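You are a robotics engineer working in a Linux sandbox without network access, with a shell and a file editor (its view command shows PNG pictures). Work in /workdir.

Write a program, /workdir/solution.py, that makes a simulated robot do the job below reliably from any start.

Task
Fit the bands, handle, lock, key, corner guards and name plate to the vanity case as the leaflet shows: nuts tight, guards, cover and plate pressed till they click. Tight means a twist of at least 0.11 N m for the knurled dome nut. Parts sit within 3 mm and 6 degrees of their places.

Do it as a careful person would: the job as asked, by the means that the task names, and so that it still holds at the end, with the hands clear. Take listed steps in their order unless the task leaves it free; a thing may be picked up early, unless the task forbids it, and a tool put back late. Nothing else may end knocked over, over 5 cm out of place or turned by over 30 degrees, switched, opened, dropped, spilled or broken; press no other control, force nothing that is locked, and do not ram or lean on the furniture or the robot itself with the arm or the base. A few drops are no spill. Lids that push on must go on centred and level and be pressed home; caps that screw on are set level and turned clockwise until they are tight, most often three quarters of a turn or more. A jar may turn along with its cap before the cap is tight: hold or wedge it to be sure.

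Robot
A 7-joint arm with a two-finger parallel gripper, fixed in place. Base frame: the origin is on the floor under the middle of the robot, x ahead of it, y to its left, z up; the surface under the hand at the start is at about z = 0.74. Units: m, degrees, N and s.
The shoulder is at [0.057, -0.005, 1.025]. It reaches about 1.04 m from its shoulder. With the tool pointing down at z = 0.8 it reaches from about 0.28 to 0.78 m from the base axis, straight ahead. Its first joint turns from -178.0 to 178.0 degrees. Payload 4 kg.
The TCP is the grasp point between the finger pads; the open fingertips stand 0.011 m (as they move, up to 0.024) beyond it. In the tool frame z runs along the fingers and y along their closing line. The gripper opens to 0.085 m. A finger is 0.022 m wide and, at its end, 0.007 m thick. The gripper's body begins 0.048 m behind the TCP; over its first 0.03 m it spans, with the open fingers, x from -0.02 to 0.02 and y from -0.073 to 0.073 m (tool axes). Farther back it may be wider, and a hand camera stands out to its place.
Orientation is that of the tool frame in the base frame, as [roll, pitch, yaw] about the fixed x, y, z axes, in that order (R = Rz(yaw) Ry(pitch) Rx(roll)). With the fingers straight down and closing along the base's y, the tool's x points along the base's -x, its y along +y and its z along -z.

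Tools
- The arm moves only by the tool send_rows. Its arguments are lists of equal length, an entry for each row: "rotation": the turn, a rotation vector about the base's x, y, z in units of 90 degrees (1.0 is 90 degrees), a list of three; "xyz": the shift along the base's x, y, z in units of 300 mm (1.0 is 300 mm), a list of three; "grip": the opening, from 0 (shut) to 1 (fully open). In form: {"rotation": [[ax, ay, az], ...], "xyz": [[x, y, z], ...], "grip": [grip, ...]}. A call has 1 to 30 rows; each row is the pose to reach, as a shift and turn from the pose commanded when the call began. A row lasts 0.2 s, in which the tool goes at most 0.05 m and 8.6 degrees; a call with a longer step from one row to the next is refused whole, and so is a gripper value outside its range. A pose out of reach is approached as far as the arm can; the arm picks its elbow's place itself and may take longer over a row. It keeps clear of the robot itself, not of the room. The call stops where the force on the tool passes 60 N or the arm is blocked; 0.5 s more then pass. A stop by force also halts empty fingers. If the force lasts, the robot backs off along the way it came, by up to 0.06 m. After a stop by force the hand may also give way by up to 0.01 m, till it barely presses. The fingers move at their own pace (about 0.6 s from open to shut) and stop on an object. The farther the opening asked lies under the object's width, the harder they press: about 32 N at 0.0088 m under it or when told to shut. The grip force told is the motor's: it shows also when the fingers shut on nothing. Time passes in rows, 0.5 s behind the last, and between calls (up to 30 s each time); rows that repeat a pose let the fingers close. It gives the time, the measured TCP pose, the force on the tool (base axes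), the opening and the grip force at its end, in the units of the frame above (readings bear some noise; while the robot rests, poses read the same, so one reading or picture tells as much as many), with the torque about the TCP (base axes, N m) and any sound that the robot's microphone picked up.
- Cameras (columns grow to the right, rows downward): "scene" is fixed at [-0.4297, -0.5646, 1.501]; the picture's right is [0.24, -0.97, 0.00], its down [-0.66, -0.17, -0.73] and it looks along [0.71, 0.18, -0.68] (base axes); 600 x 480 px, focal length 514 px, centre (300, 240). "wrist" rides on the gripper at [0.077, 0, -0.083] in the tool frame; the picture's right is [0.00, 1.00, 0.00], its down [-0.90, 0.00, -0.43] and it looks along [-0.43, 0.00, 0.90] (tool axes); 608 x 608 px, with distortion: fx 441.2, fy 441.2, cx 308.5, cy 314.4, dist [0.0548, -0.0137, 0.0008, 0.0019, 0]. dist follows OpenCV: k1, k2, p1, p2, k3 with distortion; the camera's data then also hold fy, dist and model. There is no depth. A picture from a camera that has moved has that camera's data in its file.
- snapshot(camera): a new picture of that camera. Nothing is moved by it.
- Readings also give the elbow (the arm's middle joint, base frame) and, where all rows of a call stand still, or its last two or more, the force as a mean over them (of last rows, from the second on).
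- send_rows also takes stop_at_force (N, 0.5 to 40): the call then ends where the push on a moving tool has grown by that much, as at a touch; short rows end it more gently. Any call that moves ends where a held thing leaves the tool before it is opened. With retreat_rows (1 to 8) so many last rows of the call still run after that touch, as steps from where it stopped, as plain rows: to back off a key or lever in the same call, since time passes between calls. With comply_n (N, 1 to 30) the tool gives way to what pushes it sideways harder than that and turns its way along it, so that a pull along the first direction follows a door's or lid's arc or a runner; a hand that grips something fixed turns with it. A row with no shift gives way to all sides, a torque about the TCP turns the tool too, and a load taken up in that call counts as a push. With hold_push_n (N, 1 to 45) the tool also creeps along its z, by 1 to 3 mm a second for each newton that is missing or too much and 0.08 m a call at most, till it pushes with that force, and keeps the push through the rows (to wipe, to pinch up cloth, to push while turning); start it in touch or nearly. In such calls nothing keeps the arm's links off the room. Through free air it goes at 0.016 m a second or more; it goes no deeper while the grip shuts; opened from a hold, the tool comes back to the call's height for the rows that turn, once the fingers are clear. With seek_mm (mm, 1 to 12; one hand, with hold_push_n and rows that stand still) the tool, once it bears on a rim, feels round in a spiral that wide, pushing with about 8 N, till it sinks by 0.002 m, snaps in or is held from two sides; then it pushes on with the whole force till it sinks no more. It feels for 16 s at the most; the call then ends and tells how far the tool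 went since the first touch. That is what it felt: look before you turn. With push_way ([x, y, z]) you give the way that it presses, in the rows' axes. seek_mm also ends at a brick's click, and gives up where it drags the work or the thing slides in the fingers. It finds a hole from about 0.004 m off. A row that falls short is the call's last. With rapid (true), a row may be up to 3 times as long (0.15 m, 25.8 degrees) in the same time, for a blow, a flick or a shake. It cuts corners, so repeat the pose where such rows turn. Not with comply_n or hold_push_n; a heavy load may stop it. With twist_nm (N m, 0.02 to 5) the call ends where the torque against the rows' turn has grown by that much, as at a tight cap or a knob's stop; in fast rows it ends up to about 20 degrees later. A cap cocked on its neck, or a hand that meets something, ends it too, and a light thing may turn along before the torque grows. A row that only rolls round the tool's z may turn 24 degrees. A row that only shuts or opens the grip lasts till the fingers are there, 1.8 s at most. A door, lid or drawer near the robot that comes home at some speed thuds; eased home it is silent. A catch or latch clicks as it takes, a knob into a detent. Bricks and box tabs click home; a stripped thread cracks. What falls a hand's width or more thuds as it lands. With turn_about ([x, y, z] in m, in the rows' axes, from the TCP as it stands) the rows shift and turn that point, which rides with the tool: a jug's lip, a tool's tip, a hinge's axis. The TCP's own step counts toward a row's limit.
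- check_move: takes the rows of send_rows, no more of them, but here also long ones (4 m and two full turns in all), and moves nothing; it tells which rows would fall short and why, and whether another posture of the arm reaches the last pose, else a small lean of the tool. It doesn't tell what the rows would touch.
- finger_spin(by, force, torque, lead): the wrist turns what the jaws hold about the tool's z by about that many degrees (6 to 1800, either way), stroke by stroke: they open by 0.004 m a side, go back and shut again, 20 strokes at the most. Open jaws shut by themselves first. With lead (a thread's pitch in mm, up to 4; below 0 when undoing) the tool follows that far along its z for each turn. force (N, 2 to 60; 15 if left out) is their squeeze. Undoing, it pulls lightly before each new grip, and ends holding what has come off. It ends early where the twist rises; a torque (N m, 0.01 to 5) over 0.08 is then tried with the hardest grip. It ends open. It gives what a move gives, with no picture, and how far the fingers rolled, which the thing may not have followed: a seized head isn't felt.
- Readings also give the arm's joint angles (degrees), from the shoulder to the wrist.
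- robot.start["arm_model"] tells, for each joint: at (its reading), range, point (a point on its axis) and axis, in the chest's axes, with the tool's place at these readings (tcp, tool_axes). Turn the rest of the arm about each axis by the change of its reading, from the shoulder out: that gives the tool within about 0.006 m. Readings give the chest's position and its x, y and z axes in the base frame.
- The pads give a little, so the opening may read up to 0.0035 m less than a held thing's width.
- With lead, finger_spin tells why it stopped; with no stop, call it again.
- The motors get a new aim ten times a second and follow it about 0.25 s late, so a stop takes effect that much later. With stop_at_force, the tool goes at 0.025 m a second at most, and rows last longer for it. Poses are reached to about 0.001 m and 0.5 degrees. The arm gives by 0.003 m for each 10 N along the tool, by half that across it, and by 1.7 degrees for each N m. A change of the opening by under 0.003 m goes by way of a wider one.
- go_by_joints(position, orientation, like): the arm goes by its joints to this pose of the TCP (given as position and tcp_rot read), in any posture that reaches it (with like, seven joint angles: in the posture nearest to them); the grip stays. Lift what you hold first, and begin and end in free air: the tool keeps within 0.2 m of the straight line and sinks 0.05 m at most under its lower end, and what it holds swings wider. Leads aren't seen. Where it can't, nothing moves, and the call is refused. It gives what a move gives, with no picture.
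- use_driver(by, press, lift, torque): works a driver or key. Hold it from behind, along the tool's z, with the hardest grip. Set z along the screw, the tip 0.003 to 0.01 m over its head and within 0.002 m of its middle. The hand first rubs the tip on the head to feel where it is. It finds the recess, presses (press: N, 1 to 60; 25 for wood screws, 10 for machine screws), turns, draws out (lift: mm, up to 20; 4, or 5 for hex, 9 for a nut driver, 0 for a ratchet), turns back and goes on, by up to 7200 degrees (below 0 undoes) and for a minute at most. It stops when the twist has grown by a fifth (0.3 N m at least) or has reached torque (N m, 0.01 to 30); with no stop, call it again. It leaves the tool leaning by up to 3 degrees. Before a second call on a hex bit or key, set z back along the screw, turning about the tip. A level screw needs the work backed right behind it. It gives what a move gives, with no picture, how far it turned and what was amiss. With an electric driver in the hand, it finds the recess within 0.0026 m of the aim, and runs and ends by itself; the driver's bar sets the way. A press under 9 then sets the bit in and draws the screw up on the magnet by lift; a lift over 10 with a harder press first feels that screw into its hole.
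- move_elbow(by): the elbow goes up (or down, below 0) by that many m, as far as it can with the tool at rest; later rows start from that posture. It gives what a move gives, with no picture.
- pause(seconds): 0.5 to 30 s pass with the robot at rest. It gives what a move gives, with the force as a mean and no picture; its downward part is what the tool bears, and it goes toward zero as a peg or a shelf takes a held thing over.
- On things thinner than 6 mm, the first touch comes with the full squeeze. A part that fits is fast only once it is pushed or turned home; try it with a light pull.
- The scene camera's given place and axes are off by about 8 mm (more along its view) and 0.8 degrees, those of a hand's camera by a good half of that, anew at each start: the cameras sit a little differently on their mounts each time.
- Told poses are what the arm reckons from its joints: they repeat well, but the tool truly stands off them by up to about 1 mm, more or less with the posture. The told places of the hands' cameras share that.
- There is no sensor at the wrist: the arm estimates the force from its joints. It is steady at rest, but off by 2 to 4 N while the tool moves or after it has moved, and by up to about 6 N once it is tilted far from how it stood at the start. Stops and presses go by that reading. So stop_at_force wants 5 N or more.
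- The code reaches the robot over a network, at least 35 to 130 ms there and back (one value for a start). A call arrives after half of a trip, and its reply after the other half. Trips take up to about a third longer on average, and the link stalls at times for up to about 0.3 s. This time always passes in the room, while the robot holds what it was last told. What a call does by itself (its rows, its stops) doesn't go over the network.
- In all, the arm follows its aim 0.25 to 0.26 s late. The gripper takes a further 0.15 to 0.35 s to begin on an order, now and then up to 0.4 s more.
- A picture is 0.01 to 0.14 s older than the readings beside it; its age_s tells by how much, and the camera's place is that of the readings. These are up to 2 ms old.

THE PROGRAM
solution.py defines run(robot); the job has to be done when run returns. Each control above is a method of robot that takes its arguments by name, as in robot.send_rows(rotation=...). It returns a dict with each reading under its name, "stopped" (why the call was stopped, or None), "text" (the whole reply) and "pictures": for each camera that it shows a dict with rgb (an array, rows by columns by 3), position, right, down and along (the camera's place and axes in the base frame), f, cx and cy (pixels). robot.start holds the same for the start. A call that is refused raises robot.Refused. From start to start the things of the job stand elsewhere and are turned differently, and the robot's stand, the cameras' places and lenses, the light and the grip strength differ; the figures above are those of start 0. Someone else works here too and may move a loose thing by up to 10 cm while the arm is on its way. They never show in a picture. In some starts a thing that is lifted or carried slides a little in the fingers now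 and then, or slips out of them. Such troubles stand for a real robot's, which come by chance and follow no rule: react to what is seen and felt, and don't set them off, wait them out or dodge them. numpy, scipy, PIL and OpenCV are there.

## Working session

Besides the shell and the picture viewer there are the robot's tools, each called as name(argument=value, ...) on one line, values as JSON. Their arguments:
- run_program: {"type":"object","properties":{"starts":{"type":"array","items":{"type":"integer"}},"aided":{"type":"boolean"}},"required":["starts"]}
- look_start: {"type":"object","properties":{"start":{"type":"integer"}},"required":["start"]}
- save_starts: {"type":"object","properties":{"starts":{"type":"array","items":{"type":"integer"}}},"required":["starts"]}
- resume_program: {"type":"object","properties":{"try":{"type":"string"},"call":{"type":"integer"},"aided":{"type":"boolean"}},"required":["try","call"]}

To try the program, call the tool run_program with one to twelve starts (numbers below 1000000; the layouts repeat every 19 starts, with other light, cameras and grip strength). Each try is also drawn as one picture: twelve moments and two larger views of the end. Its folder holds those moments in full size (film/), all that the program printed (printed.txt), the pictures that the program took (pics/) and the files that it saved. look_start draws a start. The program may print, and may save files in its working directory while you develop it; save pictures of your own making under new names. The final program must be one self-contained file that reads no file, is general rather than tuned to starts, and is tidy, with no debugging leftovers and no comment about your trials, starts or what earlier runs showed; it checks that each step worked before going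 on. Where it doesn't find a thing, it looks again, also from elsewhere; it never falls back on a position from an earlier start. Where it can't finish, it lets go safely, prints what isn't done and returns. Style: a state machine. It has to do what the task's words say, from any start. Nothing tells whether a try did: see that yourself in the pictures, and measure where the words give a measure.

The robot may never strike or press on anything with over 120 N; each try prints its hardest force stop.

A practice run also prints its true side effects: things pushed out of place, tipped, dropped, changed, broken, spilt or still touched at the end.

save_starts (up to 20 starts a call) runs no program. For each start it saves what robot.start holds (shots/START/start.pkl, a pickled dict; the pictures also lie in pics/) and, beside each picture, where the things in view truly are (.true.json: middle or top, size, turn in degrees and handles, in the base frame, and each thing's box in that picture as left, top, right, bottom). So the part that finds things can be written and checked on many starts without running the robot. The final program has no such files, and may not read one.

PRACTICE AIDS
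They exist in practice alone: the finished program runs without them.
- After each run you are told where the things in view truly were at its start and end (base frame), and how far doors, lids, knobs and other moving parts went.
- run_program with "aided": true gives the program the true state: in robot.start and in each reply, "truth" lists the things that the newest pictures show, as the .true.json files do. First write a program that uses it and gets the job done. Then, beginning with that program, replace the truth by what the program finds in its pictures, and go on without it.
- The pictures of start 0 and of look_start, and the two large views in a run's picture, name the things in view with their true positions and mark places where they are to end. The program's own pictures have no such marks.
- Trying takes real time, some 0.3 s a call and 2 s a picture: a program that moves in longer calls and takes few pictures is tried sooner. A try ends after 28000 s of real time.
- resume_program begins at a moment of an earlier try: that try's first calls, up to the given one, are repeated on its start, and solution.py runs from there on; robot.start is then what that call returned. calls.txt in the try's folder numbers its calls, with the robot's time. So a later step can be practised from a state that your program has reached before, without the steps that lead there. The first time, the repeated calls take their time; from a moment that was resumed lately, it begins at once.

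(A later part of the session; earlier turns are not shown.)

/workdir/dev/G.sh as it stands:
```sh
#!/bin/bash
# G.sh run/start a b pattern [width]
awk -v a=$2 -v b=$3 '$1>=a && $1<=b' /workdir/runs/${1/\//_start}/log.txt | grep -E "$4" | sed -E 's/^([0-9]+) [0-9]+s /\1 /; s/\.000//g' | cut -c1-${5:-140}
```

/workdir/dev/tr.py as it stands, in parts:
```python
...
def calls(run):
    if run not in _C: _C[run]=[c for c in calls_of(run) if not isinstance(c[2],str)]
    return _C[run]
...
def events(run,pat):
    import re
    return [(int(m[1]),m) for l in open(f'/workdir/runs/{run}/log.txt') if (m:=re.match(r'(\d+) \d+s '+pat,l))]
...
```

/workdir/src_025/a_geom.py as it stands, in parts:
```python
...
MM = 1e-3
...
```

```bash
cd /workdir && cat > /tmp/a.py <<'EOF'
from tr import *
for d in sorted(glob.glob('/workdir/runs/025_start*'))+sorted(glob.glob('/workdir/runs/021_start*')):
    run=os.path.basename(d); C=calls(run); last=None
    st=events(run,r'== (\w+)')
    for k,(name,kw,r) in enumerate(C):
        if 'joint angles' not in r: continue
        q=np.array(r['joint angles'])
        if last is not None and name=='send_rows' and abs(q[2]-last[2])>5:
            mv=np.linalg.norm(kw['xyz'],axis=1).max()*300; rot=np.linalg.norm(kw['rotation'],axis=1).max()*90
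            s=[m[2] for n,m in st if n<k][-1]
            if mv<40: print(run,k,s,len(kw['grip']),'mv %.0f rot %.0f'%(mv,rot),last.round(),q.round(),(r['stopped'] or '')[:40])
        last=q
EOF
./py /tmp/a.py | cut -c1-200; dev/G.sh 025/31 484 496 'send_rows' 160;  dev/G.sh 025/32 676 683 'send_rows' 160
```

```text
025_start19 161 INSPECT 8 mv 13 rot 51 [ -77.   36.    4.   96.    6.   36. -101.] [-79.  48.  -6.  70.  16.  70. -62.] 
025_start19 314 INSPECT 8 mv 31 rot 50 [-31.  24.  -6. 116.   3.  41.  -3.] [ -1.  23.   1. 129.  46.  34. -21.] 
025_start19 339 INSPECT 7 mv 17 rot 48 [-41.  50.  -1.  64.   1.  66.  -0.] [-40.  41.   6.  86. -15.  42. -32.] 
025_start19 407 SCREW 12 mv 0 rot 60 [-54.  52.   2.  56.  -2.  72. -52.] [ -48.   53.   16.   56.  -13.   72. -105.] 
025_start19 410 SCREW 9 mv 1 rot 60 [ -48.   53.   16.   56.  -13.   72. -105.] [-53.  53.   4.  56.  -3.  72. -51.] 
025_start19 438 SCREW 11 mv 0 rot 56 [-54.  53.   1.  57.  -1.  71. -52.] [ -48.   53.   14.   57.  -12.   71. -102.] 
025_start19 442 SCREW 9 mv 1 rot 56 [ -48.   53.   14.   57.  -12.   71. -102.] [-53.  53.   3.  56.  -2.  71. -51.] 
025_start19 444 SCREW 11 mv 0 rot 56 [-53.  53.   3.  56.  -2.  71. -51.] [ -47.   53.   16.   57.  -13.   71. -101.] 
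025_start19 448 SCREW 9 mv 2 rot 57 [ -48.   53.   16.   56.  -14.   72. -102.] [-52.  52.   5.  57.  -4.  71. -50.] 
025_start19 485 SCREW 12 mv 0 rot 60 [-59.  54.   1.  53.  -1.  73. -47.] [ -54.   54.   15.   53.  -13.   74. -101.] 
025_start19 488 SCREW 9 mv 1 rot 60 [ -54.   54.   14.   53.  -12.   74. -101.] [-58.  54.   3.  53.  -2.  73. -47.] 
025_start19 516 SCREW 11 mv 0 rot 56 [-59.  54.  -0.  54.  -0.  72. -48.] [-54.  54.  13.  54. -11.  72. -98.] 
025_start19 520 SCREW 8 mv 1 rot 56 [-54.  55.  13.  53. -11.  73. -98.] [-58.  54.   2.  54.  -2.  72. -47.] 
025_start19 522 SCREW 11 mv 0 rot 56 [-58.  54.   2.  54.  -2.  72. -47.] [-53.  54.  15.  54. -13.  73. -97.] 
025_start19 526 SCREW 9 mv 3 rot 56 [-53.  54.  15.  54. -13.  73. -98.] [-58.  54.   4.  53.  -3.  73. -46.] 
025_start19 561 SCREW 12 mv 0 rot 60 [-55.  35.   2.  92.  -1.  54. -49.] [-44.  35.  19.  92. -14.  54. -98.] 
025_start19 564 SCREW 9 mv 2 rot 60 [-44.  35.  19.  92. -14.  54. -98.] [-54.  35.   4.  92.  -3.  53. -47.] 
025_start19 592 SCREW 11 mv 0 rot 56 [-55.  35.   3.  92.  -2.  52. -48.] [-44.  36.  19.  93. -14.  53. -94.] 
025_start19 596 SCREW 8 mv 1 rot 56 [-44.  36.  19.  92. -14.  54. -94.] [-53.  36.   5.  92.  -4.  53. -47.] 
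025_start19 598 SCREW 11 mv 0 rot 56 [-53.  35.   5.  92.  -4.  53. -47.] [-43.  36.  21.  93. -15.  54. -93.] 
025_start19 602 SCREW 9 mv 2 rot 56 [-43.  36.  21.  92. -16.  54. -93.] [-52.  35.   8.  93.  -5.  52. -46.] 
025_start19 641 SCREW 12 mv 0 rot 60 [-60.  36.   4.  90.  -2.  54. -42.] [-50.  37.  21.  91. -15.  55. -91.] 
025_start19 644 SCREW 9 mv 2 rot 60 [-50.  37.  21.  90. -15.  55. -91.] [-58.  36.   6.  89.  -4.  55. -41.] 
025_start19 672 SCREW 11 mv 0 rot 56 [-60.  37.   5.  90.  -3.  54. -41.] [-50.  38.  21.  90. -15.  55. -87.] 
025_start19 676 SCREW 9 mv 1 rot 56 [-50.  38.  21.  90. -15.  55. -87.] [-59.  37.   7.  89.  -5.  55. -39.] 
025_start19 678 SCREW 11 mv 0 rot 56 [-59.  37.   7.  89.  -5.  54. -39.] [-49.  38.  23.  90. -16.  56. -86.] 
025_start19 682 SCREW 9 mv 2 rot 56 [-48.  38.  23.  90. -17.  56. -86.] [-58.  37.   8.  89.  -7.  55. -37.] 
025_start19 695 INSPECT 8 mv 21 rot 50 [-70.  24.   0. 122.   0.  35.  -0.] [-110.   26.  -18.  133.  -42.   24.   18.] 
025_start19 821 INSPECT 8 mv 21 rot 55 [-99.  43.  -6.  84.  -3.  41. -42.] [-78.  43.   6.  91.  27.  36. -30.] 
025_start19 848 VERIFY 3 mv 40 rot 19 [ -19.   64.    2.   64.   54.   94. -134.] [ -24.   59.   -4.   56.   44.   94. -130.] 
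025_start20 37 INSPECT 8 mv 37 rot 56 [-87.  66.   2.  33.  -8.  70.  97.] [-101.   72.   -5.   30.  -26.   76.   64.] 
025_start20 104 INSPECT 13 mv 35 rot 88 [-53.  31.  22. 111.  -9.  53. -86.] [-47.  29.   5. 118.  22.  50. -43.] 
025_start20 355 INSPECT 8 mv 27 rot 51 [-97.  45.  -1.  78. -18.  62. 114.] [-88.  64.  13.  39. -19. 101.  60.] 
025_start20 425 SCREW 12 mv 0 rot 60 [-42.  44.  -0.  74.   0.  62.  27.] [-34.  44.  15.  75. -12.  62. -24.] 
025_start20 428 SCREW 9 mv 0 rot 60 [-34.  44.  15.  75. -12.  62. -24.] [-42.  44.   0.  75.   0.  62.  27.] 
025_start20 456 SCREW 11 mv 0 rot 56 [-43.  44.  -1.  75.   1.  61.  26.] [-35.  44.  13.  76. -10.  61. -21.] 
025_start20 460 SCREW 9 mv 1 rot 57 [-35.  44.  14.  75. -10.  62. -22.] [-43.  44.  -1.  75.   0.  61.  27.] 
025_start20 462 SCREW 11 mv 0 rot 56 [-43.  44.  -1.  75.   0.  61.  27.] [-35.  44.  14.  75. -11.  61. -20.] 
025_start20 466 SCREW 9 mv 3 rot 56 [-35.  44.  14.  76. -11.  62. -21.] [-43.  44.  -0.  75.   0.  61.  27.] 
025_start20 481 INSPECT 7 mv 14 rot 45 [-72.  66.   2.  42.  -3.  49.  51.] [-59.  61.  12.  61.  17.  26.  64.] 
025_start20 484 PICK 11 mv 34 rot 72 [-59.  62.  12.  60.  17.  27.  64.] [-83.  71. -14.  43. -15.  40.  50.] 
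025_start20 521 INSPECT 8 mv 17 rot 51 [-88.  49. -13.  79.  33.  71. -36.] [-86.  35.  -3. 105.  28.  34. -80.] 
025_start20 542 SCREW 12 mv 0 rot 60 [-43.  51.  -1.  58.   1.  70.  27.] [-37.  51.  13.  59. -10.  70. -26.] 
025_start20 545 SCREW 9 mv 1 rot 60 [-37.  51.  13.  59. -10.  70. -26.] [-43.  51.  -1.  59.   1.  70.  27.] 
025_start20 573 SCREW 11 mv 0 rot 56 [-44.  52.  -3.  59.   2.  70.  26.] [-38.  52.  10.  60.  -9.  70. -23.] 
025_start20 577 SCREW 9 mv 2 rot 57 [-38.  52.  11.  59.  -9.  70. -24.] [-43.  52.  -2.  59.   2.  69.  26.] 
025_start20 579 SCREW 11 mv 0 rot 56 [-43.  52.  -2.  60.   2.  69.  26.] [-38.  52.  11.  60.  -9.  70. -23.] 
025_start20 583 SCREW 9 mv 3 rot 56 [-38.  52.  11.  60.  -9.  70. -24.] [-43.  52.  -2.  59.   1.  69.  27.] 
025_start20 614 SCREW 12 mv 0 rot 60 [-59.  45.  -5.  72.   4.  63.  39.] [-51.  45.  10.  73.  -8.  63. -12.] 
025_start20 617 SCREW 9 mv 0 rot 60 [-51.  45.  10.  73.  -8.  63. -12.] [-58.  45.  -4.  72.   3.  63.  40.] 
025_start20 645 SCREW 11 mv 0 rot 56 [-59.  46.  -5.  72.   4.  63.  39.] [-52.  45.   9.  73.  -7.  62.  -8.] 
025_start20 649 SCREW 9 mv 1 rot 57 [-51.  45.  10.  73.  -8.  62. -10.] [-58.  45.  -4.  73.   4.  62.  39.] 
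025_start20 651 SCREW 11 mv 0 rot 56 [-58.  45.  -4.  73.   4.  62.  39.] [-51.  45.  10.  73.  -8.  62.  -8.] 
025_start20 655 SCREW 9 mv 3 rot 56 [-51.  45.  10.  73.  -8.  63.  -9.] [-58.  45.  -4.  72.   3.  62.  40.] 
025_start20 686 SCREW 12 mv 0 rot 60 [-55.  53.   0.  56.  -0.  72.  41.] [-49.  52.  14.  57. -11.  72. -13.] 
025_start20 689 SCREW 9 mv 0 rot 60 [-49.  52.  14.  57. -11.  72. -13.] [-55.  52.   1.  56.  -0.  72.  41.] 
025_start20 717 SCREW 11 mv 0 rot 56 [-56.  53.  -1.  56.   1.  71.  40.] [-50.  53.  11.  57.  -9.  70. -10.] 
025_start20 721 SCREW 9 mv 1 rot 56 [-50.  53.  12.  56.  -9.  72. -10.] [-55.  53.  -1.  57.   1.  71.  40.] 
025_start20 723 SCREW 11 mv 0 rot 56 [-56.  53.  -1.  57.   1.  70.  40.] [-50.  53.  12.  57. -10.  71. -10.] 
025_start20 727 SCREW 8 mv 4 rot 56 [-50.  53.  12.  58. -10.  71. -10.] [-55.  53.  -0.  56.   1.  71.  40.] 
025_start20 740 INSPECT 8 mv 22 rot 55 [-89.  56.   9.  58.  -3.  55.  46.] [-104.   54.    2.   68.  -29.   48.   25.] 
025_start21 61 INSPECT 8 mv 37 rot 53 [-76.  49.  25.  72. -20.  64.  60.] [-88.  40.  19. 100. -53.  42.  53.] 
025_start21 64 PICK 3 mv 38 rot 15 [-88.  40.  19. 100. -53.  42.  53.] [-74.  45.  29.  95. -47.  40.  27.] 
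025_start21 190 SET_ASIDE 30 mv 15 rot 58 [-65.  47.  28.  77.  18.  57.  86.] [-51.  58.  48.  75.  11.  57.  30.] 
025_start21 214 PICK 7 mv 30 rot 0 [-136.   66.  -44.   99.  -70.    4.  -16.] [-132.   60.  -38.   99.  -70.   10.  -22.] 
025_start21 452 SCREW 12 mv 0 rot 60 [-32.  45.   1.  71.  -0.  64.  18.] [-24.  46.  16.  71. -12.  65. -34.] 
025_start21 455 SCREW 9 mv 1 rot 60 [-24.  46.  16.  72. -12.  64. -34.] [-32.  45.   0.  72.  -1.  63.  18.] 
025_start21 483 SCREW 11 mv 0 rot 56 [-33.  46.  -1.  72.   0.  62.  17.] [-26.  46.  13.  72. -11.  64. -30.] 
025_start21 487 SCREW 9 mv 1 rot 56 [-25.  46.  14.  72. -11.  64. -31.] [-33.  46.  -1.  72.   0.  62.  18.] 
025_start21 489 SCREW 11 mv 0 rot 56 [-33.  46.  -1.  71.   0.  63.  18.] [-26.  46.  13.  72. -11.  63. -30.] 
025_start21 493 SCREW 9 mv 2 rot 57 [-25.  46.  14.  72. -11.  64. -31.] [-33.  46.  -0.  71.  -0.  63.  18.] 
025_start21 526 SCREW 12 mv 0 rot 60 [-34.  53.  -1.  56.   1.  71.  18.] [-29.  52.  12.  57. -10.  71. -36.] 
025_start21 529 SCREW 9 mv 1 rot 60 [-29.  52.  12.  56. -10.  71. -35.] [-34.  54.  -1.  54.   1.  72.  18.] 
025_start21 557 SCREW 11 mv 0 rot 56 [-35.  54.  -3.  55.   2.  72.  18.] [-30.  53.  10.  56.  -8.  71. -32.] 
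025_start21 561 SCREW 9 mv 1 rot 57 [-29.  53.  10.  56.  -9.  72. -33.] [-34.  53.  -2.  56.   2.  71.  18.] 
025_start21 563 SCREW 11 mv 0 rot 56 [-34.  53.  -2.  56.   2.  71.  18.] [-30.  54.  10.  56.  -9.  72. -32.] 
025_start21 567 SCREW 9 mv 2 rot 56 [-29.  53.  10.  56.  -9.  71. -32.] [-34.  54.  -2.  55.   1.  71.  18.] 
025_start21 598 SCREW 12 mv 0 rot 60 [-52.  44. -10.  74.   8.  62.  27.] [-43.  44.   6.  75.  -4.  62. -24.] 
025_start21 601 SCREW 9 mv 1 rot 60 [-43.  44.   6.  75.  -5.  62. -24.] [-51.  44.  -9.  75.   7.  61.  27.] 
025_start21 629 SCREW 11 mv 0 rot 56 [-52.  44. -10.  75.   8.  61.  27.] [-44.  44.   5.  76.  -4.  60. -20.] 
025_start21 633 SCREW 9 mv 2 rot 56 [-44.  44.   5.  75.  -4.  61. -21.] [-51.  44.  -9.  75.   7.  61.  28.] 
025_start21 635 SCREW 11 mv 0 rot 56 [-51.  44.  -9.  75.   7.  61.  28.] [-43.  44.   6.  76.  -5.  61. -19.] 
025_start21 639 SCREW 9 mv 2 rot 57 [-43.  44.   6.  75.  -5.  61. -20.] [-50.  44.  -7.  75.   6.  61.  28.] 
025_start21 652 INSPECT 8 mv 17 rot 50 [-81.  38.  10.  94.  -9.  49.   8.] [-57.  36.  21. 109.  22.  31.  11.] 
025_start21 672 SCREW 12 mv 0 rot 60 [-46.  51.   1.  59.  -1.  70.  32.] [-40.  51.  15.  60. -12.  71. -21.] 
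025_start21 675 SCREW 9 mv 1 rot 60 [-40.  51.  15.  59. -12.  71. -21.] [-46.  51.   1.  60.  -1.  69.  33.] 
025_start21 700 SCREW 24 mv 0 rot 60 [-46.  51.  -0.  60.   0.  69.  32.] [-36.  52.  25.  61. -21.  71.   8.] stopped in row 12: the held thing left t
025_start21 717 SCREW 12 mv 0 rot 60 [-34.  52.  28.  61. -23.  72. -10.] [-30.  55.  40.  61. -32.  75. -65.] 
025_start21 720 SCREW 17 mv 9 rot 116 [-30.  55.  40.  61. -32.  75. -65.] [-40.  52.  13.  59. -11.  71.  38.] 
025_start21 748 SCREW 11 mv 0 rot 56 [-41.  51.  12.  60. -10.  69.  38.] [-36.  53.  24.  61. -20.  69. -12.] 
025_start21 752 SCREW 8 mv 3 rot 56 [-36.  52.  24.  61. -20.  70. -12.] [-41.  51.  11.  60.  -9.  70.  37.] 
025_start21 754 SCREW 11 mv 0 rot 56 [-41.  51.  11.  60.  -9.  70.  37.] [-36.  53.  23.  62. -20.  69. -13.] 
025_start21 758 SCREW 9 mv 4 rot 56 [-36.  53.  23.  60. -19.  71. -13.] [-42.  51.  10.  60.  -8.  70.  37.] 
025_start21 776 PICK 8 mv 38 rot 54 [-58.  55.   7.  47. -27.  92.  20.] [-34.  47.  27.  66. -20.  72. -33.] 
025_start21 789 PICK 2 mv 37 rot 14 [-15.  36.  34.  87.  -9.  51. -45.] [ -7.  40.  41.  96.  -2.  33. -51.] 
025_start22 90 INSPECT 8 mv 12 rot 51 [-59.  39.   1.  92. -10.  38. 105.] [-57.  52.  12.  64. -20.  74.  64.] 
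025_start22 143 INSPECT 8 mv 24 rot 50 [-42.  53.   2.  60.  -1.  68.   1.] [-59.  47.  -5.  80. -26.  48. -14.] 
025_start22 338 INSPECT 14 mv 22 rot 91 [ 21.  29.  -8. 106.   6.  46.  -5.] [ 20.  32.   7. 102. -24.  53. -61.] 
025_start22 367 INSPECT 8 mv 37 rot 53 [-11.  60.   1.  49.   9.  83.  38.] [-33.  58.  -5.  59. -18.  75.  21.] 
025_start22 385 SCREW 12 mv 0 rot 60 [ -5.  25.   1. 110.  -0.  45. -44.] [  8.  26.  18. 111. -10.  45. -94.] 
025_start22 388 SCREW 9 mv 0 rot 60 [  8.  26.  18. 111. -10.  45. -94.] [ -4.  26.   2. 110.  -1.  45. -43.] 
025_start22 416 SCREW 11 mv 0 rot 56 [ -4.  26.   2. 111.  -2.  43. -43.] [  7.  26.  18. 111. -12.  44. -89.] 
025_start22 420 SCREW 9 mv 1 rot 56 [  8.  26.  18. 111. -11.  44. -90.] [ -2.  26.   4. 111.  -2.  43. -43.] 
025_start22 422 SCREW 11 mv 0 rot 56 [ -2.  26.   4. 111.  -2.  44. -43.] [  9.  27.  20. 111. -12.  44. -88.] 
025_start22 426 SCREW 9 mv 1 rot 56 [  9.  26.  20. 111. -12.  45. -89.] [ -2.  26.   5. 110.  -3.  44. -42.] 
025_start22 457 SCREW 12 mv 0 rot 60 [  3.  24.   0. 112.  -0.  44. -52.] [  16.   25.   17.  112.   -9.   44. -104.] 
025_start22 460 SCREW 9 mv 1 rot 60 [  16.   25.   17.  112.   -9.   45. -104.] [  3.  24.   2. 112.  -1.  45. -51.] 
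025_start22 488 SCREW 11 mv 0 rot 56 [  4.  25.   2. 112.  -1.  43. -52.] [ 16.  25.  18. 113. -11.  43. -98.] 
025_start22 492 SCREW 9 mv 2 rot 56 [ 16.  25.  18. 113. -11.  44. -98.] [  5.  25.   3. 112.  -2.  43. -50.] 
025_start22 494 SCREW 11 mv 0 rot 56 [  5.  25.   3. 113.  -2.  43. -50.] [ 17.  26.  19. 113. -11.  44. -97.] 
025_start22 498 SCREW 9 mv 1 rot 57 [ 16.  25.  19. 113. -12.  44. -97.] [  6.  24.   5. 113.  -3.  43. -50.] 
025_start22 533 SCREW 12 mv 0 rot 60 [ -1.  40.   1.  82.  -1.  58. -47.] [  8.  40.  17.  82. -13.  59. -98.] 
025_start22 536 SCREW 9 mv 2 rot 60 [  8.  40.  17.  83. -13.  59. -98.] [ -0.  40.   2.  82.  -2.  58. -46.] 
025_start22 564 SCREW 11 mv 0 rot 56 [ -1.  40.   1.  83.  -1.  57. -47.] [  8.  41.  16.  83. -13.  58. -94.] 
025_start22 568 SCREW 9 mv 1 rot 56 [  8.  41.  17.  83. -12.  58. -95.] [ -1.  40.   2.  83.  -2.  57. -46.] 
025_start22 570 SCREW 11 mv 0 rot 56 [ -1.  40.   2.  83.  -2.  57. -47.] [  8.  41.  17.  83. -14.  58. -93.] 
025_start22 574 SCREW 9 mv 2 rot 56 [  9.  41.  18.  83. -13.  58. -94.] [  0.  40.   4.  82.  -2.  57. -46.] 
025_start22 607 SCREW 12 mv 0 rot 60 [  5.  39.   2.  84.  -1.  58. -53.] [  15.   39.   18.   85.  -13.   58. -104.] 
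025_start22 610 SCREW 9 mv 1 rot 60 [  15.   39.   18.   85.  -13.   58. -104.] [  6.  39.   3.  84.  -2.  58. -52.] 
025_start22 638 SCREW 11 mv 0 rot 56 [  5.  39.   1.  84.  -1.  56. -53.] [  14.   40.   17.   85.  -13.   57. -100.] 
025_start22 642 SCREW 8 mv 1 rot 56 [  14.   40.   17.   85.  -13.   57. -100.] [  6.  39.   3.  84.  -2.  57. -53.] 
025_start22 644 SCREW 11 mv 0 rot 56 [  6.  39.   3.  84.  -2.  56. -52.] [ 15.  40.  18.  85. -14.  57. -99.] 
025_start22 648 SCREW 9 mv 3 rot 57 [ 15.  40.  18.  85. -14.  57. -99.] [  7.  39.   4.  85.  -3.  56. -52.] 
025_start22 666 PICK 6 mv 39 rot 38 [-41.  34.   3. 100.  -3.  47. -90.] [-51.  37.  -7. 101.   6.  42. -58.] 
025_start22 688 INSPECT 8 mv 25 rot 50 [-21.  35.   9.  96.  -6.  51.   5.] [-44.  32.   1. 111. -41.  39.   7.] 
025_start22 820 INSPECT 13 mv 25 rot 91 [-23.  34.  -5. 100.   3.  47. -50.] [ -23.   31.    9.  108.  -30.   36. -103.] 
025_start22 850 INSPECT 8 mv 9 rot 51 [-61.  52.   1.  67. -12.  69.  59.] [-65.  41. -10.  93.   1.  35.  96.] 
025_start22 908 INSPECT 8 mv 38 rot 52 [-40.  48. -17.  75.   2.  70. -44.] [ -14.   32.    7.  107.    5.   30. -101.] 
025_start22 936 VERIFY 7 mv 21 rot 45 [-24.  34.   6.  85. -31.  75. -56.] [-19.  48.  -1.  58. -15.  98. -32.] 
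025_start23 262 INSPECT 8 mv 27 rot 51 [-20.  40.  -5.  88.   5.  35.  -4.] [-4. 46.  1. 78. 29. 52. 13.] 
025_start23 392 SCREW 12 mv 0 rot 60 [-48.  46.   1.  69.  -1.  65.  40.] [-41.  47.  16.  69. -13.  66. -12.] 
025_start23 395 SCREW 9 mv 1 rot 60 [-41.  47.  16.  69. -13.  66. -12.] [-48.  46.   1.  69.  -1.  65.  40.] 
025_start23 423 SCREW 11 mv 0 rot 56 [-48.  47.   0.  70.  -0.  64.  40.] [-42.  47.  14.  70. -11.  65.  -8.] 
< truncated lines 134-566 >
.... -55.] 
021_start5 380 SCREW 11 mv 0 rot 56 [-54.  23.   2. 116.  -1.  41. -56.] [ -42.   24.   18.  116.  -11.   42. -101.] 
021_start5 384 SCREW 8 mv 2 rot 56 [ -41.   23.   18.  116.  -11.   42. -102.] [-52.  23.   5. 116.  -3.  41. -54.] 
021_start5 386 SCREW 11 mv 0 rot 56 [-52.  23.   5. 116.  -3.  41. -54.] [ -39.   24.   21.  116.  -13.   42. -100.] 
021_start5 390 SCREW 8 mv 1 rot 56 [ -39.   23.   22.  117.  -12.   42. -100.] [-49.  23.   8. 116.  -5.  42. -52.] 
021_start5 405 INSPECT 8 mv 17 rot 50 [-73.  56.  -1.  64. -27.  55. -18.] [-60.  65.   5.  36.  -5.  80.   2.] 
021_start5 408 PICK 5 mv 38 rot 31 [-60.  65.   5.  36.  -5.  79.   2.] [-64.  65.  -2.  41.  -2.  68.  32.] 
021_start5 461 SCREW 12 mv 0 rot 60 [-46.  22.   1. 115.  -0.  42. 115.] [-34.  22.  16. 116.  -9.  43.  63.] 
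021_start5 464 SCREW 9 mv 1 rot 60 [-34.  22.  16. 116.  -9.  43.  63.] [-47.  22.  -0. 115.   0.  43. 115.] 
021_start5 492 SCREW 11 mv 0 rot 56 [-45.  23.   2. 116.  -1.  41. 116.] [-34.  24.  16. 116.  -9.  42.  68.] 
021_start5 496 SCREW 8 mv 2 rot 56 [-35.  23.  16. 116.  -9.  42.  68.] [-46.  23.   0. 116.  -0.  41. 115.] 
021_start5 498 SCREW 11 mv 0 rot 56 [-46.  23.   0. 116.  -0.  41. 115.] [-35.  23.  15. 116.  -9.  41.  68.] 
021_start5 502 SCREW 9 mv 0 rot 56 [-35.  23.  15. 116.  -9.  42.  67.] [-47.  23.  -0. 116.   0.  42. 114.] 
021_start5 534 SCREW 12 mv 0 rot 60 [-54.  37.   1.  88.  -1.  55. -56.] [ -43.   37.   18.   88.  -13.   56. -106.] 
021_start5 537 SCREW 9 mv 1 rot 60 [ -43.   37.   18.   89.  -13.   56. -106.] [-53.  37.   2.  88.  -2.  55. -56.] 
021_start5 565 SCREW 11 mv 0 rot 56 [-53.  37.   2.  88.  -1.  54. -56.] [ -43.   38.   18.   89.  -13.   55. -102.] 
021_start5 569 SCREW 9 mv 2 rot 56 [ -43.   38.   18.   89.  -14.   55. -102.] [-52.  37.   4.  89.  -3.  54. -54.] 
021_start5 571 SCREW 11 mv 0 rot 56 [-52.  37.   4.  89.  -3.  54. -54.] [ -42.   38.   20.   89.  -15.   55. -100.] 
021_start5 575 SCREW 9 mv 3 rot 57 [ -41.   38.   21.   89.  -15.   56. -101.] [-50.  37.   7.  88.  -5.  55. -53.] 
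021_start5 607 SCREW 12 mv 0 rot 60 [-49.  37.  -1.  88.   1.  55. 116.] [-39.  37.  14.  88. -10.  56.  65.] 
021_start5 610 SCREW 9 mv 0 rot 60 [-40.  37.  14.  88. -10.  56.  65.] [-50.  37.  -3.  87.   2.  56. 115.] 
021_start5 638 SCREW 11 mv 0 rot 56 [-50.  38.  -2.  88.   2.  54. 116.] [-41.  38.  12.  88.  -9.  55.  68.] 
021_start5 642 SCREW 9 mv 1 rot 56 [-41.  38.  12.  89.  -9.  55.  68.] [-50.  37.  -3.  89.   3.  53. 114.] 
021_start5 644 SCREW 11 mv 0 rot 56 [-50.  37.  -3.  89.   3.  54. 114.] [-42.  37.  10.  89.  -8.  53.  68.] 
021_start5 648 SCREW 9 mv 2 rot 56 [-41.  38.  11.  88.  -8.  55.  67.] [-51.  37.  -4.  89.   4.  54. 113.] 
021_start5 730 INSPECT 8 mv 24 rot 50 [-80.  37.  -0.  92.   0.  52.   0.] [-56.  34.   8. 107.  32.  37.   2.] 
021_start6 129 INSPECT 8 mv 22 rot 55 [-97.  43.  -2.  84. -17.  59. 114.] [-101.   56.    5.   67.  -31.   84.   76.] 
021_start6 363 ALIGN 3 mv 39 rot 16 [-46.  25.   2.  98.   4.  52. -45.] [-28.  25.  15. 115.  23.  29. -69.] 
021_start6 365 ALIGN 2 mv 5 rot 14 [-28.  25.  15. 115.  23.  29. -69.] [-46.  28.  -0. 103.   9.  43. -51.] 
021_start6 381 PICK 12 mv 36 rot 77 [-88.  29.  -1. 116. -12.  48. -28.] [-82.  34. -12. 117.  17.  42.  10.] 
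021_start6 415 SCREW 12 mv 0 rot 60 [-34.  24.  -1. 112.   0.  44.  62.] [-22.  25.  15. 112.  -9.  45.  11.] 
021_start6 418 SCREW 9 mv 1 rot 60 [-23.  24.  15. 112.  -9.  44.  12.] [-34.  24.  -1. 112.   1.  44.  62.] 
021_start6 446 SCREW 11 mv 0 rot 56 [-33.  25.   0. 112.  -0.  43.  63.] [-22.  25.  15. 113.  -9.  43.  16.] 
021_start6 450 SCREW 9 mv 1 rot 56 [-22.  25.  15. 113.  -9.  43.  16.] [-33.  25.   0. 112.   0.  43.  63.] 
021_start6 452 SCREW 11 mv 0 rot 56 [-33.  25.  -0. 112.  -0.  43.  63.] [-22.  26.  15. 112.  -9.  44.  16.] 
021_start6 456 SCREW 9 mv 2 rot 56 [-23.  25.  15. 113. -10.  43.  16.] [-33.  25.  -0. 112.   0.  43.  62.] 
021_start6 474 PICK 4 mv 36 rot 28 [-92.  66.  -2.  34.   2.  80.  -0.] [-88.  66.   4.  40.  -2.  69. -27.] 
021_start6 508 SCREW 12 mv 0 rot 60 [-59.  30.  -9. 102.   6.  49.  77.] [-48.  30.   7. 102.  -5.  49.  27.] 
021_start6 511 SCREW 9 mv 1 rot 60 [-48.  30.   8. 102.  -5.  49.  27.] [-59.  30.  -9. 101.   6.  49.  77.] 
021_start6 539 SCREW 11 mv 0 rot 56 [-58.  31.  -8. 102.   6.  48.  77.] [-48.  30.   7. 103.  -5.  47.  31.] 
021_start6 543 SCREW 8 mv 1 rot 56 [-48.  30.   7. 102.  -5.  48.  30.] [-58.  31.  -8. 102.   6.  48.  77.] 
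021_start6 545 SCREW 11 mv 0 rot 56 [-58.  31.  -8. 102.   6.  48.  77.] [-48.  31.   7. 102.  -5.  48.  31.] 
021_start6 549 SCREW 9 mv 1 rot 56 [-47.  30.   8. 102.  -5.  48.  30.] [-58.  31.  -8. 102.   5.  48.  78.] 
021_start6 587 PICK 9 mv 33 rot 57 [-69.  36.   6. 100.  14.  36. 118.] [-73.  43.  12.  89. -10.  49.  89.] 
021_start6 601 SCREW 12 mv 0 rot 60 [-47.  34.   0.  94.  -0.  52.  77.] [-37.  34.  16.  94. -11.  53.  27.] 
021_start6 604 SCREW 9 mv 1 rot 60 [-37.  34.  16.  95. -11.  53.  27.] [-48.  33.  -1.  95.   0.  51.  77.] 
021_start6 632 SCREW 11 mv 0 rot 56 [-47.  34.  -0.  95.   0.  51.  77.] [-38.  35.  14.  95. -10.  51.  30.] 
021_start6 636 SCREW 9 mv 2 rot 56 [-38.  34.  15.  95. -11.  52.  30.] [-48.  34.  -0.  95.   1.  51.  76.] 
021_start6 638 SCREW 11 mv 0 rot 56 [-48.  34.  -0.  95.   1.  51.  76.] [-38.  35.  14.  95. -10.  51.  30.] 
021_start6 642 SCREW 9 mv 3 rot 56 [-38.  35.  14.  95. -10.  52.  30.] [-48.  34.  -1.  94.   1.  52.  76.] 
021_start6 675 INSPECT 8 mv 18 rot 50 [-84.  38.  -5.  93.   4.  50.  -3.] [-61.  35.   4. 108.  38.  36.  -3.] 
021_start6 699 PICK 3 mv 35 rot 19 [-84.  41.   7.  89. -24.  56. -66.] [-69.  43.  19.  91. -17.  48. -87.] 
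021_start6 713 SCREW 12 mv 0 rot 60 [-38.  20.   0. 120.   0.  41.  67.] [-26.  20.  15. 120.  -8.  41.  15.] 
021_start6 716 SCREW 9 mv 1 rot 60 [-26.  20.  15. 120.  -8.  41.  16.] [-38.  20.   0. 120.   0.  40.  67.] 
021_start6 744 SCREW 11 mv 0 rot 56 [-37.  21.   2. 120.  -1.  39.  68.] [-25.  21.  16. 121.  -9.  40.  21.] 
021_start6 748 SCREW 9 mv 2 rot 56 [-25.  20.  17. 121.  -9.  40.  21.] [-37.  20.   2. 120.  -2.  39.  69.] 
021_start6 750 SCREW 11 mv 0 rot 56 [-37.  20.   2. 120.  -2.  39.  69.] [-25.  21.  16. 121.  -9.  40.  21.] 
021_start6 754 SCREW 9 mv 1 rot 57 [-26.  21.  16. 121.  -9.  40.  21.] [-37.  20.   2. 120.  -1.  39.  69.] 
021_start6 910 INSPECT 7 mv 25 rot 47 [-48.  16.   2. 115.  -1.  50.   1.] [-46.  26.  -7. 100.  13.  67.  30.] 
021_start7 111 INSPECT 8 mv 38 rot 53 [-94.  55.   8.  56.  -7.  71.  50.] [-106.   44.    3.   88.  -34.   40.   35.] 
021_start7 156 INSPECT 8 mv 24 rot 55 [-78.  56.   4.  60.  21.  51. -19.] [-92.  59.  -2.  48.  -5.  61. -42.] 
021_start7 248 INSPECT 8 mv 26 rot 51 [-13.  41.   0.  86.  -0.  37.   0.] [-29.  48.  -5.  75. -25.  52. -16.] 
021_start7 407 SCREW 12 mv 0 rot 60 [-42.  50.   1.  60.  -1.  69.  28.] [-36.  50.  15.  61. -12.  70. -25.] 
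021_start7 410 SCREW 9 mv 1 rot 60 [-36.  50.  15.  61. -12.  70. -25.] [-42.  50.   1.  60.  -1.  69.  28.] 
021_start7 438 SCREW 11 mv 0 rot 56 [-43.  51.  -1.  61.   1.  68.  28.] [-37.  51.  12.  61. -10.  69. -22.] 
021_start7 442 SCREW 8 mv 1 rot 56 [-37.  51.  12.  61. -10.  69. -22.] [-42.  51.   0.  61.   1.  68.  27.] 
021_start7 444 SCREW 11 mv 0 rot 56 [-42.  51.   0.  61.   1.  68.  27.] [-36.  50.  13.  62. -10.  68. -22.] 
021_start7 448 SCREW 9 mv 2 rot 56 [-37.  51.  13.  61. -11.  69. -22.] [-42.  51.   0.  60.   0.  69.  28.] 
021_start7 476 SCREW 12 mv 0 rot 60 [-56.  52.  -0.  57.   0.  71.  40.] [-50.  52.  13.  58. -11.  71. -14.] 
021_start7 479 SCREW 9 mv 1 rot 60 [-50.  52.  13.  58. -11.  71. -14.] [-56.  52.  -0.  57.   0.  72.  40.] 
021_start7 507 SCREW 11 mv 0 rot 56 [-56.  52.  -2.  58.   2.  70.  40.] [-51.  52.  11.  58.  -9.  70. -10.] 
021_start7 511 SCREW 9 mv 0 rot 56 [-51.  52.  11.  58.  -9.  71. -11.] [-56.  52.  -2.  58.   1.  69.  40.] 
021_start7 513 SCREW 11 mv 0 rot 56 [-56.  52.  -1.  58.   1.  70.  40.] [-51.  52.  11.  59. -10.  69.  -9.] 
021_start7 517 SCREW 9 mv 3 rot 57 [-50.  52.  12.  58. -10.  71. -11.] [-56.  52.  -1.  57.   1.  71.  40.] 
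021_start7 547 SCREW 12 mv 0 rot 60 [-43.  60.  -0.  40.   0.  81.  28.] [-40.  60.  11.  40.  -9.  81. -28.] 
021_start7 550 SCREW 9 mv 1 rot 60 [-40.  60.  11.  40.  -9.  81. -28.] [-43.  59.  -0.  41.   0.  79.  28.] 
021_start7 578 SCREW 11 mv 0 rot 56 [-43.  60.  -2.  41.   2.  79.  27.] [-40.  60.   8.  41.  -7.  79. -25.] 
021_start7 582 SCREW 9 mv 1 rot 57 [-40.  60.   8.  41.  -8.  80. -25.] [-43.  60.  -2.  42.   1.  78.  27.] 
021_start7 584 SCREW 11 mv 0 rot 56 [-43.  60.  -2.  42.   1.  78.  27.] [-40.  59.   9.  43.  -8.  78. -24.] 
021_start7 588 SCREW 9 mv 1 rot 56 [-40.  60.   9.  40.  -8.  80. -25.] [-43.  60.  -1.  41.   1.  79.  27.] 
021_start7 618 SCREW 12 mv 0 rot 60 [-56.  62.  -6.  36.   5.  82.  39.] [-53.  62.   5.  36.  -4.  82. -18.] 
021_start7 621 SCREW 9 mv 1 rot 60 [-53.  62.   5.  36.  -4.  82. -18.] [-56.  62.  -5.  36.   4.  82.  39.] 
021_start7 649 SCREW 11 mv 0 rot 56 [-56.  62.  -6.  37.   6.  81.  38.] [-54.  61.   3.  38.  -3.  80. -14.] 
021_start7 653 SCREW 9 mv 1 rot 56 [-54.  62.   3.  36.  -3.  82. -15.] [-56.  62.  -6.  38.   5.  81.  39.] 
021_start7 655 SCREW 11 mv 0 rot 56 [-56.  62.  -6.  38.   5.  81.  39.] [-53.  61.   4.  38.  -4.  80. -14.] 
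021_start7 659 SCREW 9 mv 2 rot 56 [-53.  62.   4.  37.  -4.  81. -14.] [-56.  62.  -5.  37.   4.  81.  39.] 
021_start7 795 VERIFY 14 mv 35 rot 92 [ -67.   30.   -4.   91.  -31.   47. -102.] [ -63.   24.    4.  113.  -65.   28. -157.] 
021_start8 37 INSPECT 8 mv 24 rot 55 [-84.  35.   1. 107. -28.  52.  87.] [-74.  24.  -5. 123. -11.  22. 110.] 
021_start8 62 INSPECT 14 mv 33 rot 91 [-57.  27.  18. 114. -13.  41. -80.] [-55.  24.   5. 123.  20.  34. -29.] 
021_start8 136 INSPECT 8 mv 24 rot 50 [-76.  34.   2. 100.  -1.  47.   1.] [-50.  31.  12. 115.  33.  33.  -1.] 
021_start8 371 SCREW 12 mv 0 rot 60 [-48.  38.  -1.  86.   1.  56.  33.] [-38.  38.  16.  87. -11.  57. -18.] 
021_start8 374 SCREW 9 mv 1 rot 60 [-38.  38.  16.  87. -11.  57. -18.] [-48.  38.   0.  87.   0.  56.  33.] 
021_start8 402 SCREW 11 mv 0 rot 56 [-48.  38.  -1.  87.   0.  55.  33.] [-39.  38.  14.  87. -11.  55. -14.] 
021_start8 406 SCREW 9 mv 1 rot 56 [-39.  38.  15.  87. -11.  56. -15.] [-48.  38.  -0.  87.   0.  55.  33.] 
021_start8 408 SCREW 11 mv 0 rot 56 [-48.  38.  -0.  87.   0.  55.  33.] [-39.  39.  15.  87. -11.  56. -14.] 
021_start8 412 SCREW 9 mv 3 rot 56 [-38.  38.  15.  88. -11.  56. -14.] [-48.  38.   0.  86.  -0.  56.  33.] 
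021_start8 425 INSPECT 8 mv 36 rot 52 [-67.  36.  12. 101.   4.  55.  38.] [-91.  27.   7. 122. -30.  34.  40.] 
021_start8 442 SCREW 12 mv 0 rot 60 [-47.  44.   0.  73.  -0.  63.  33.] [-40.  44.  15.  73. -12.  64. -19.] 
021_start8 445 SCREW 9 mv 0 rot 60 [-40.  44.  15.  74. -12.  64. -19.] [-47.  44.   1.  73.  -0.  63.  32.] 
021_start8 473 SCREW 11 mv 0 rot 56 [-48.  44.  -1.  74.   1.  62.  32.] [-40.  45.  13.  74. -11.  62. -16.] 
021_start8 477 SCREW 9 mv 2 rot 56 [-40.  45.  14.  74. -11.  63. -16.] [-48.  45.  -0.  73.   0.  62.  32.] 
021_start8 479 SCREW 11 mv 0 rot 56 [-48.  45.  -0.  74.   0.  62.  32.] [-40.  45.  14.  74. -11.  62. -15.] 
021_start8 483 SCREW 9 mv 3 rot 56 [-40.  45.  14.  74. -11.  62. -16.] [-47.  45.   0.  73.  -0.  62.  32.] 
021_start8 498 INSPECT 8 mv 17 rot 50 [-74.  63.   1.  41.  -1.  77.   1.] [-88.  54.  -4.  66. -24.  53. -19.] 
021_start8 515 INSPECT 4 mv 37 rot 21 [-98.  40.  -2.  98. -16.  41.  93.] [-89.  38.   3.  92.  -2.  50.  94.] 
021_start8 518 INSPECT 8 mv 17 rot 50 [-89.  38.   3.  92.  -2.  50.  94.] [-93.  56.  10.  61. -16.  87.  63.] 
021_start8 537 SCREW 12 mv 0 rot 60 [-62.  40.   0.  80.  -0.  59.  48.] [-53.  41.  16.  81. -12.  60.  -3.] 
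021_start8 540 SCREW 9 mv 1 rot 60 [-54.  41.  16.  81. -12.  60.  -3.] [-62.  40.   0.  81.  -0.  59.  49.] 
021_start8 568 SCREW 11 mv 0 rot 56 [-63.  41.  -1.  81.   1.  58.  47.] [-55.  41.  14.  82. -11.  58.   1.] 
021_start8 572 SCREW 9 mv 1 rot 56 [-54.  41.  14.  82. -11.  59.   0.] [-62.  41.  -0.  81.   0.  58.  48.] 
021_start8 574 SCREW 11 mv 0 rot 56 [-63.  41.  -0.  81.   0.  59.  48.] [-54.  41.  14.  82. -11.  58.   1.] 
021_start8 578 SCREW 8 mv 3 rot 56 [-54.  41.  15.  82. -11.  58.   0.] [-62.  41.   0.  81.   0.  58.  48.] 
021_start8 617 SCREW 12 mv 0 rot 60 [-60.  47.   1.  67.  -1.  66.  47.] [-53.  47.  16.  67. -13.  67.  -5.] 
021_start8 620 SCREW 9 mv 1 rot 60 [-53.  47.  16.  68. -12.  67.  -5.] [-60.  47.   1.  67.  -1.  66.  48.] 
021_start8 648 SCREW 11 mv 0 rot 56 [-61.  48.  -0.  68.   0.  65.  47.] [-54.  48.  14.  68. -11.  65.  -2.] 
021_start8 652 SCREW 9 mv 2 rot 56 [-54.  48.  14.  68. -11.  66.  -2.] [-61.  48.   0.  67.   0.  65.  47.] 
021_start8 654 SCREW 11 mv 0 rot 56 [-61.  48.   0.  67.   0.  65.  47.] [-54.  48.  14.  68. -11.  65.  -2.] 
021_start8 658 SCREW 9 mv 4 rot 56 [-54.  48.  14.  68. -11.  66.  -3.] [-61.  48.   0.  67.  -0.  66.  47.] 
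484    . send_rows 24  w22.8 F [ 2.3 -1.1  0. ] Mz -0.080 z873.6 q -37,51,0,57,0,70,23 
485    . send_rows 1  w22.8 F [ 2.7 -1.9  1. ] Mz -0.020 z872.9 q -37,51,1,57,-1,70,23 
486    . send_rows 24  w22.8 F [ 2.8  0.  -0.6] Mz 0.090 z873.6 q -37,51,0,58,0,70,23 
487    . send_rows 1  w22.8 F [2.  0.3 0.8] Mz 0.100 z872.9 q -37,51,0,57,-1,70,23 
488    . send_rows 24  w23.8 F [3.1 0.2 2.1] Mz 0.020 z872.8 q -37,51,0,57,0,70,23 
489    . send_rows 1  w23.8 F [1.5 0.  1.9] Mz -0.040 z872.9 q -37,51,0,57,0,70,23 
490    . send_rows 24  w22.8 F [ 4.7 -0.8  0.4] Mz -0.150 z872.1 q -37,51,0,57,0,70,23 
491    . send_rows 1  w22.8 F [ 3.3 -0.3  1.6] Mz -0.150 z872.2 q -37,51,0,57,0,70,23 
492    . send_rows 24  w23.8 F [ 1.9 -1.8  0. ] Mz 0.010 z871.2 q -37,51,0,57,0,70,23 
493    . send_rows 1  w23.8 F [ 3.6 -3.   0.3] Mz -0.110 z872.1 q -38,51,0,57,0,70,23 
494    . send_rows 24  w22.8 F [ 5.9 -1.1 -2.6] Mz -0.080 z870.4 q -37,52,0,57,0,70,23 
495    . send_rows 1  w22.8 F [ 7.9 -0.9 -1.6] Mz -0.130 z870.7 q -37,52,0,57,0,70,23 
496    . send_rows 24  w22.8 F [ 8.8 -1.7 -1.9] Mz -0.110 z868.2 q -37,52,0,57,0,70,23 
676    . send_rows 24  w22.8 F [ 2.1  2.8 -1.5] Mz 0 z870.2 q -45,46,-1,68,1,64,107 
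677    . send_rows 1  w22.4 F [ 2.7  2.1 -3.1] Mz 0.010 z870.6 q -45,46,-1,68,1,64,107 
678    . send_rows 24  w22.8 F [ 0.8  2.8 -0.8] Mz -0.110 z871.8 q -45,46,-1,68,1,65,107 
679    . send_rows 1  w22.8 F [-0.2 -0.7  0. ] Mz -0.070 z872.4 q -45,46,-1,68,1,65,107 
680    . send_rows 24  w22.8 F [-0.7 -1.6  1. ] Mz 0.040 z873.7 q -45,46,-1,67,1,65,107 
681    . send_rows 1  w22.8 F [ 0.1 -1.7  2.1] Mz 0.050 z872.3 q -45,46,-1,68,1,65,106 
682    . send_rows 24  w22.4 F [ 1.1  0.6 -1.3] Mz -0.020 z870.3 q -45,46,-1,68,1,65,106 
683    . send_rows 1  w22.8 F [ 2.   0.2 -0.8] Mz -0.030 z868.7 q -45,47,-1,68,1,65,107 
```

```bash
cd /workdir && cat > dev/t49.py <<'EOF'
"what is the commanded pose after stops / pushes / jumps?"
from tr import *
import collections
out=collections.defaultdict(list)
for d in sorted(glob.glob('/workdir/runs/025_start*')):
    C=calls(os.path.basename(d)); segs=[]; cur=None
    for k,(name,kw,r) in enumerate(C):
        if name in('snapshot','start'): continue
        p=np.array(r['position'])/MM
        ev='jump' if name=='go_by_joints' else 'stop' if r['stopped'] else 'seek' if 'seek_mm' in kw else 'push' if 'hold_push_n' in kw else None
        d_=np.array(kw['xyz'][-1])*300 if name=='send_rows' else np.zeros(3)
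        if ev:
            prev=None if not cur or cur['ev']!='stop' else cur['p']+cur['sum']+d_
            cur=dict(ev=ev,p=p,sum=np.zeros(3),obs=[],ask=np.array(kw['position'])/MM if ev=='jump' else prev,F=r['wrist_force']); segs.append(cur)
        elif cur:
            cur['sum']=cur['sum']+d_
            if np.linalg.norm(d_)>15: cur['obs'].append(p-cur['sum'])
    for s in segs:
        if len(s['obs'])>=3:
            m=np.mean(s['obs'],0)
            out[s['ev']+' vs measured'].append(m-s['p']); out['scatter'].extend(s['obs']-m)
            if s['ask'] is not None and s['ev']!='stop': out[s['ev']+' vs asked'].append(m-s['ask'])
for k,v in out.items(): v=np.array(v); print('%-18s'%k,len(v),'mean',v.mean(0).round(2),'sd',v.std(0).round(2),'max',np.abs(v).max(0).round(1))
EOF
./py dev/t49.py
```

```text
jump vs measured   267 mean [-0.    0.01  0.06] sd [0.67 0.69 0.39] max [7.4 5.7 1.1]
scatter            2628 mean [-0.  0. -0.] sd [0.31 0.32 0.4 ] max [1.3 1.4 3.4]
jump vs asked      267 mean [-3.54 -7.94 -1.93] sd [47.68 60.54 12.45] max [402.1 574.  129.9]
stop vs measured   166 mean [0.01 0.03 0.02] sd [0.5  0.76 0.7 ] max [2.7 6.9 7.1]
push vs measured   17 mean [ 0.09  0.06 -2.21] sd [0.26 0.31 1.11] max [0.6 0.6 3.9]
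push vs asked      16 mean [ 0.18 -0.02 -2.41] sd [0.28 0.33 0.91] max [0.7 0.7 3.9]
seek vs measured   2 mean [-1.56  2.29 -6.15] sd [2.17 0.94 2.07] max [3.7 3.2 8.2]
seek vs asked      2 mean [ -2.41   3.69 -14.45] sd [3.12 1.64 9.87] max [ 5.5  5.3 24.3]
```

```bash
cd /workdir && for f in runs/02[0-5]_start*/log.txt; do grep -A1 "left the tool" $f | grep -v "^--" | paste - - | grep -v "slipped out" | sed -E "s#^#$(basename $(dirname $f)) #; s/F \[[^]]*\]//g; s/q [-0-9,]+//g" | cut -c1-230; done | head -30
```

```text
022_start12 648 1201s    . send_rows 6  w8.8  Mz 0.060 z797.5  in row 1: the held thing left the tool; the commanded pose is 	649 1203s    . send_rows 6  w8.8  Mz 0.300 z967.0  
022_start17 248 473s    . send_rows 6  w17.5  Mz -0.350 z810.1  in row 3: the held thing left the tool; the commanded pose is 	249 475s    . send_rows 6  w17.5  Mz -0.150 z927.6  
022_start3 509 879s    . send_rows 6  w40.3  Mz 0.060 z912.0  in row 1: the held thing left the tool; the commanded pose is 	510 881s    . send_rows 6  w40.3  Mz -0.030 z968.0  
025_start21 700 1594s    . send_rows 24  w17.9  Mz 0.030 z865.0  in row 12: the held thing left the tool; the commanded pose is	700 1594s    REFUSED send_rows row 1 steps farther than a row can; nothing moved
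025_start23 620 1363s    . send_rows 7  w7.6  Mz -0.010 z806.9  in row 1: the held thing left the tool; the commanded pose is 	621 1365s    . send_rows 7  w7.6  Mz -0.010 z981.0  
025_start24 95 194s    . send_rows 19  w9.3  Mz 0.160 z800.9  in row 1: the held thing left the tool; the commanded pose is 	96 198s    . send_rows 19  w9.3  Mz 0.090 z981.7  
025_start31 572 1176s    . send_rows 24  w0.0  Mz -0.130 z880.5  in row 12: the held thing left the tool; the commanded pose is	572 1176s    REFUSED send_rows row 1 steps farther than a row can; nothing moved
025_start31 612 1312s    . send_rows 24  w0.0  Mz 0.050 z880.2  in row 4: the held thing left the tool; the commanded pose is 	612 1312s    REFUSED send_rows row 1 steps farther than a row can; nothing moved
025_start31 639 1371s    . send_rows 24  w0.0  Mz 0.090 z879.4  in row 4: the held thing left the tool; the commanded pose is 	639 1371s    REFUSED send_rows row 1 steps farther than a row can; nothing moved
```

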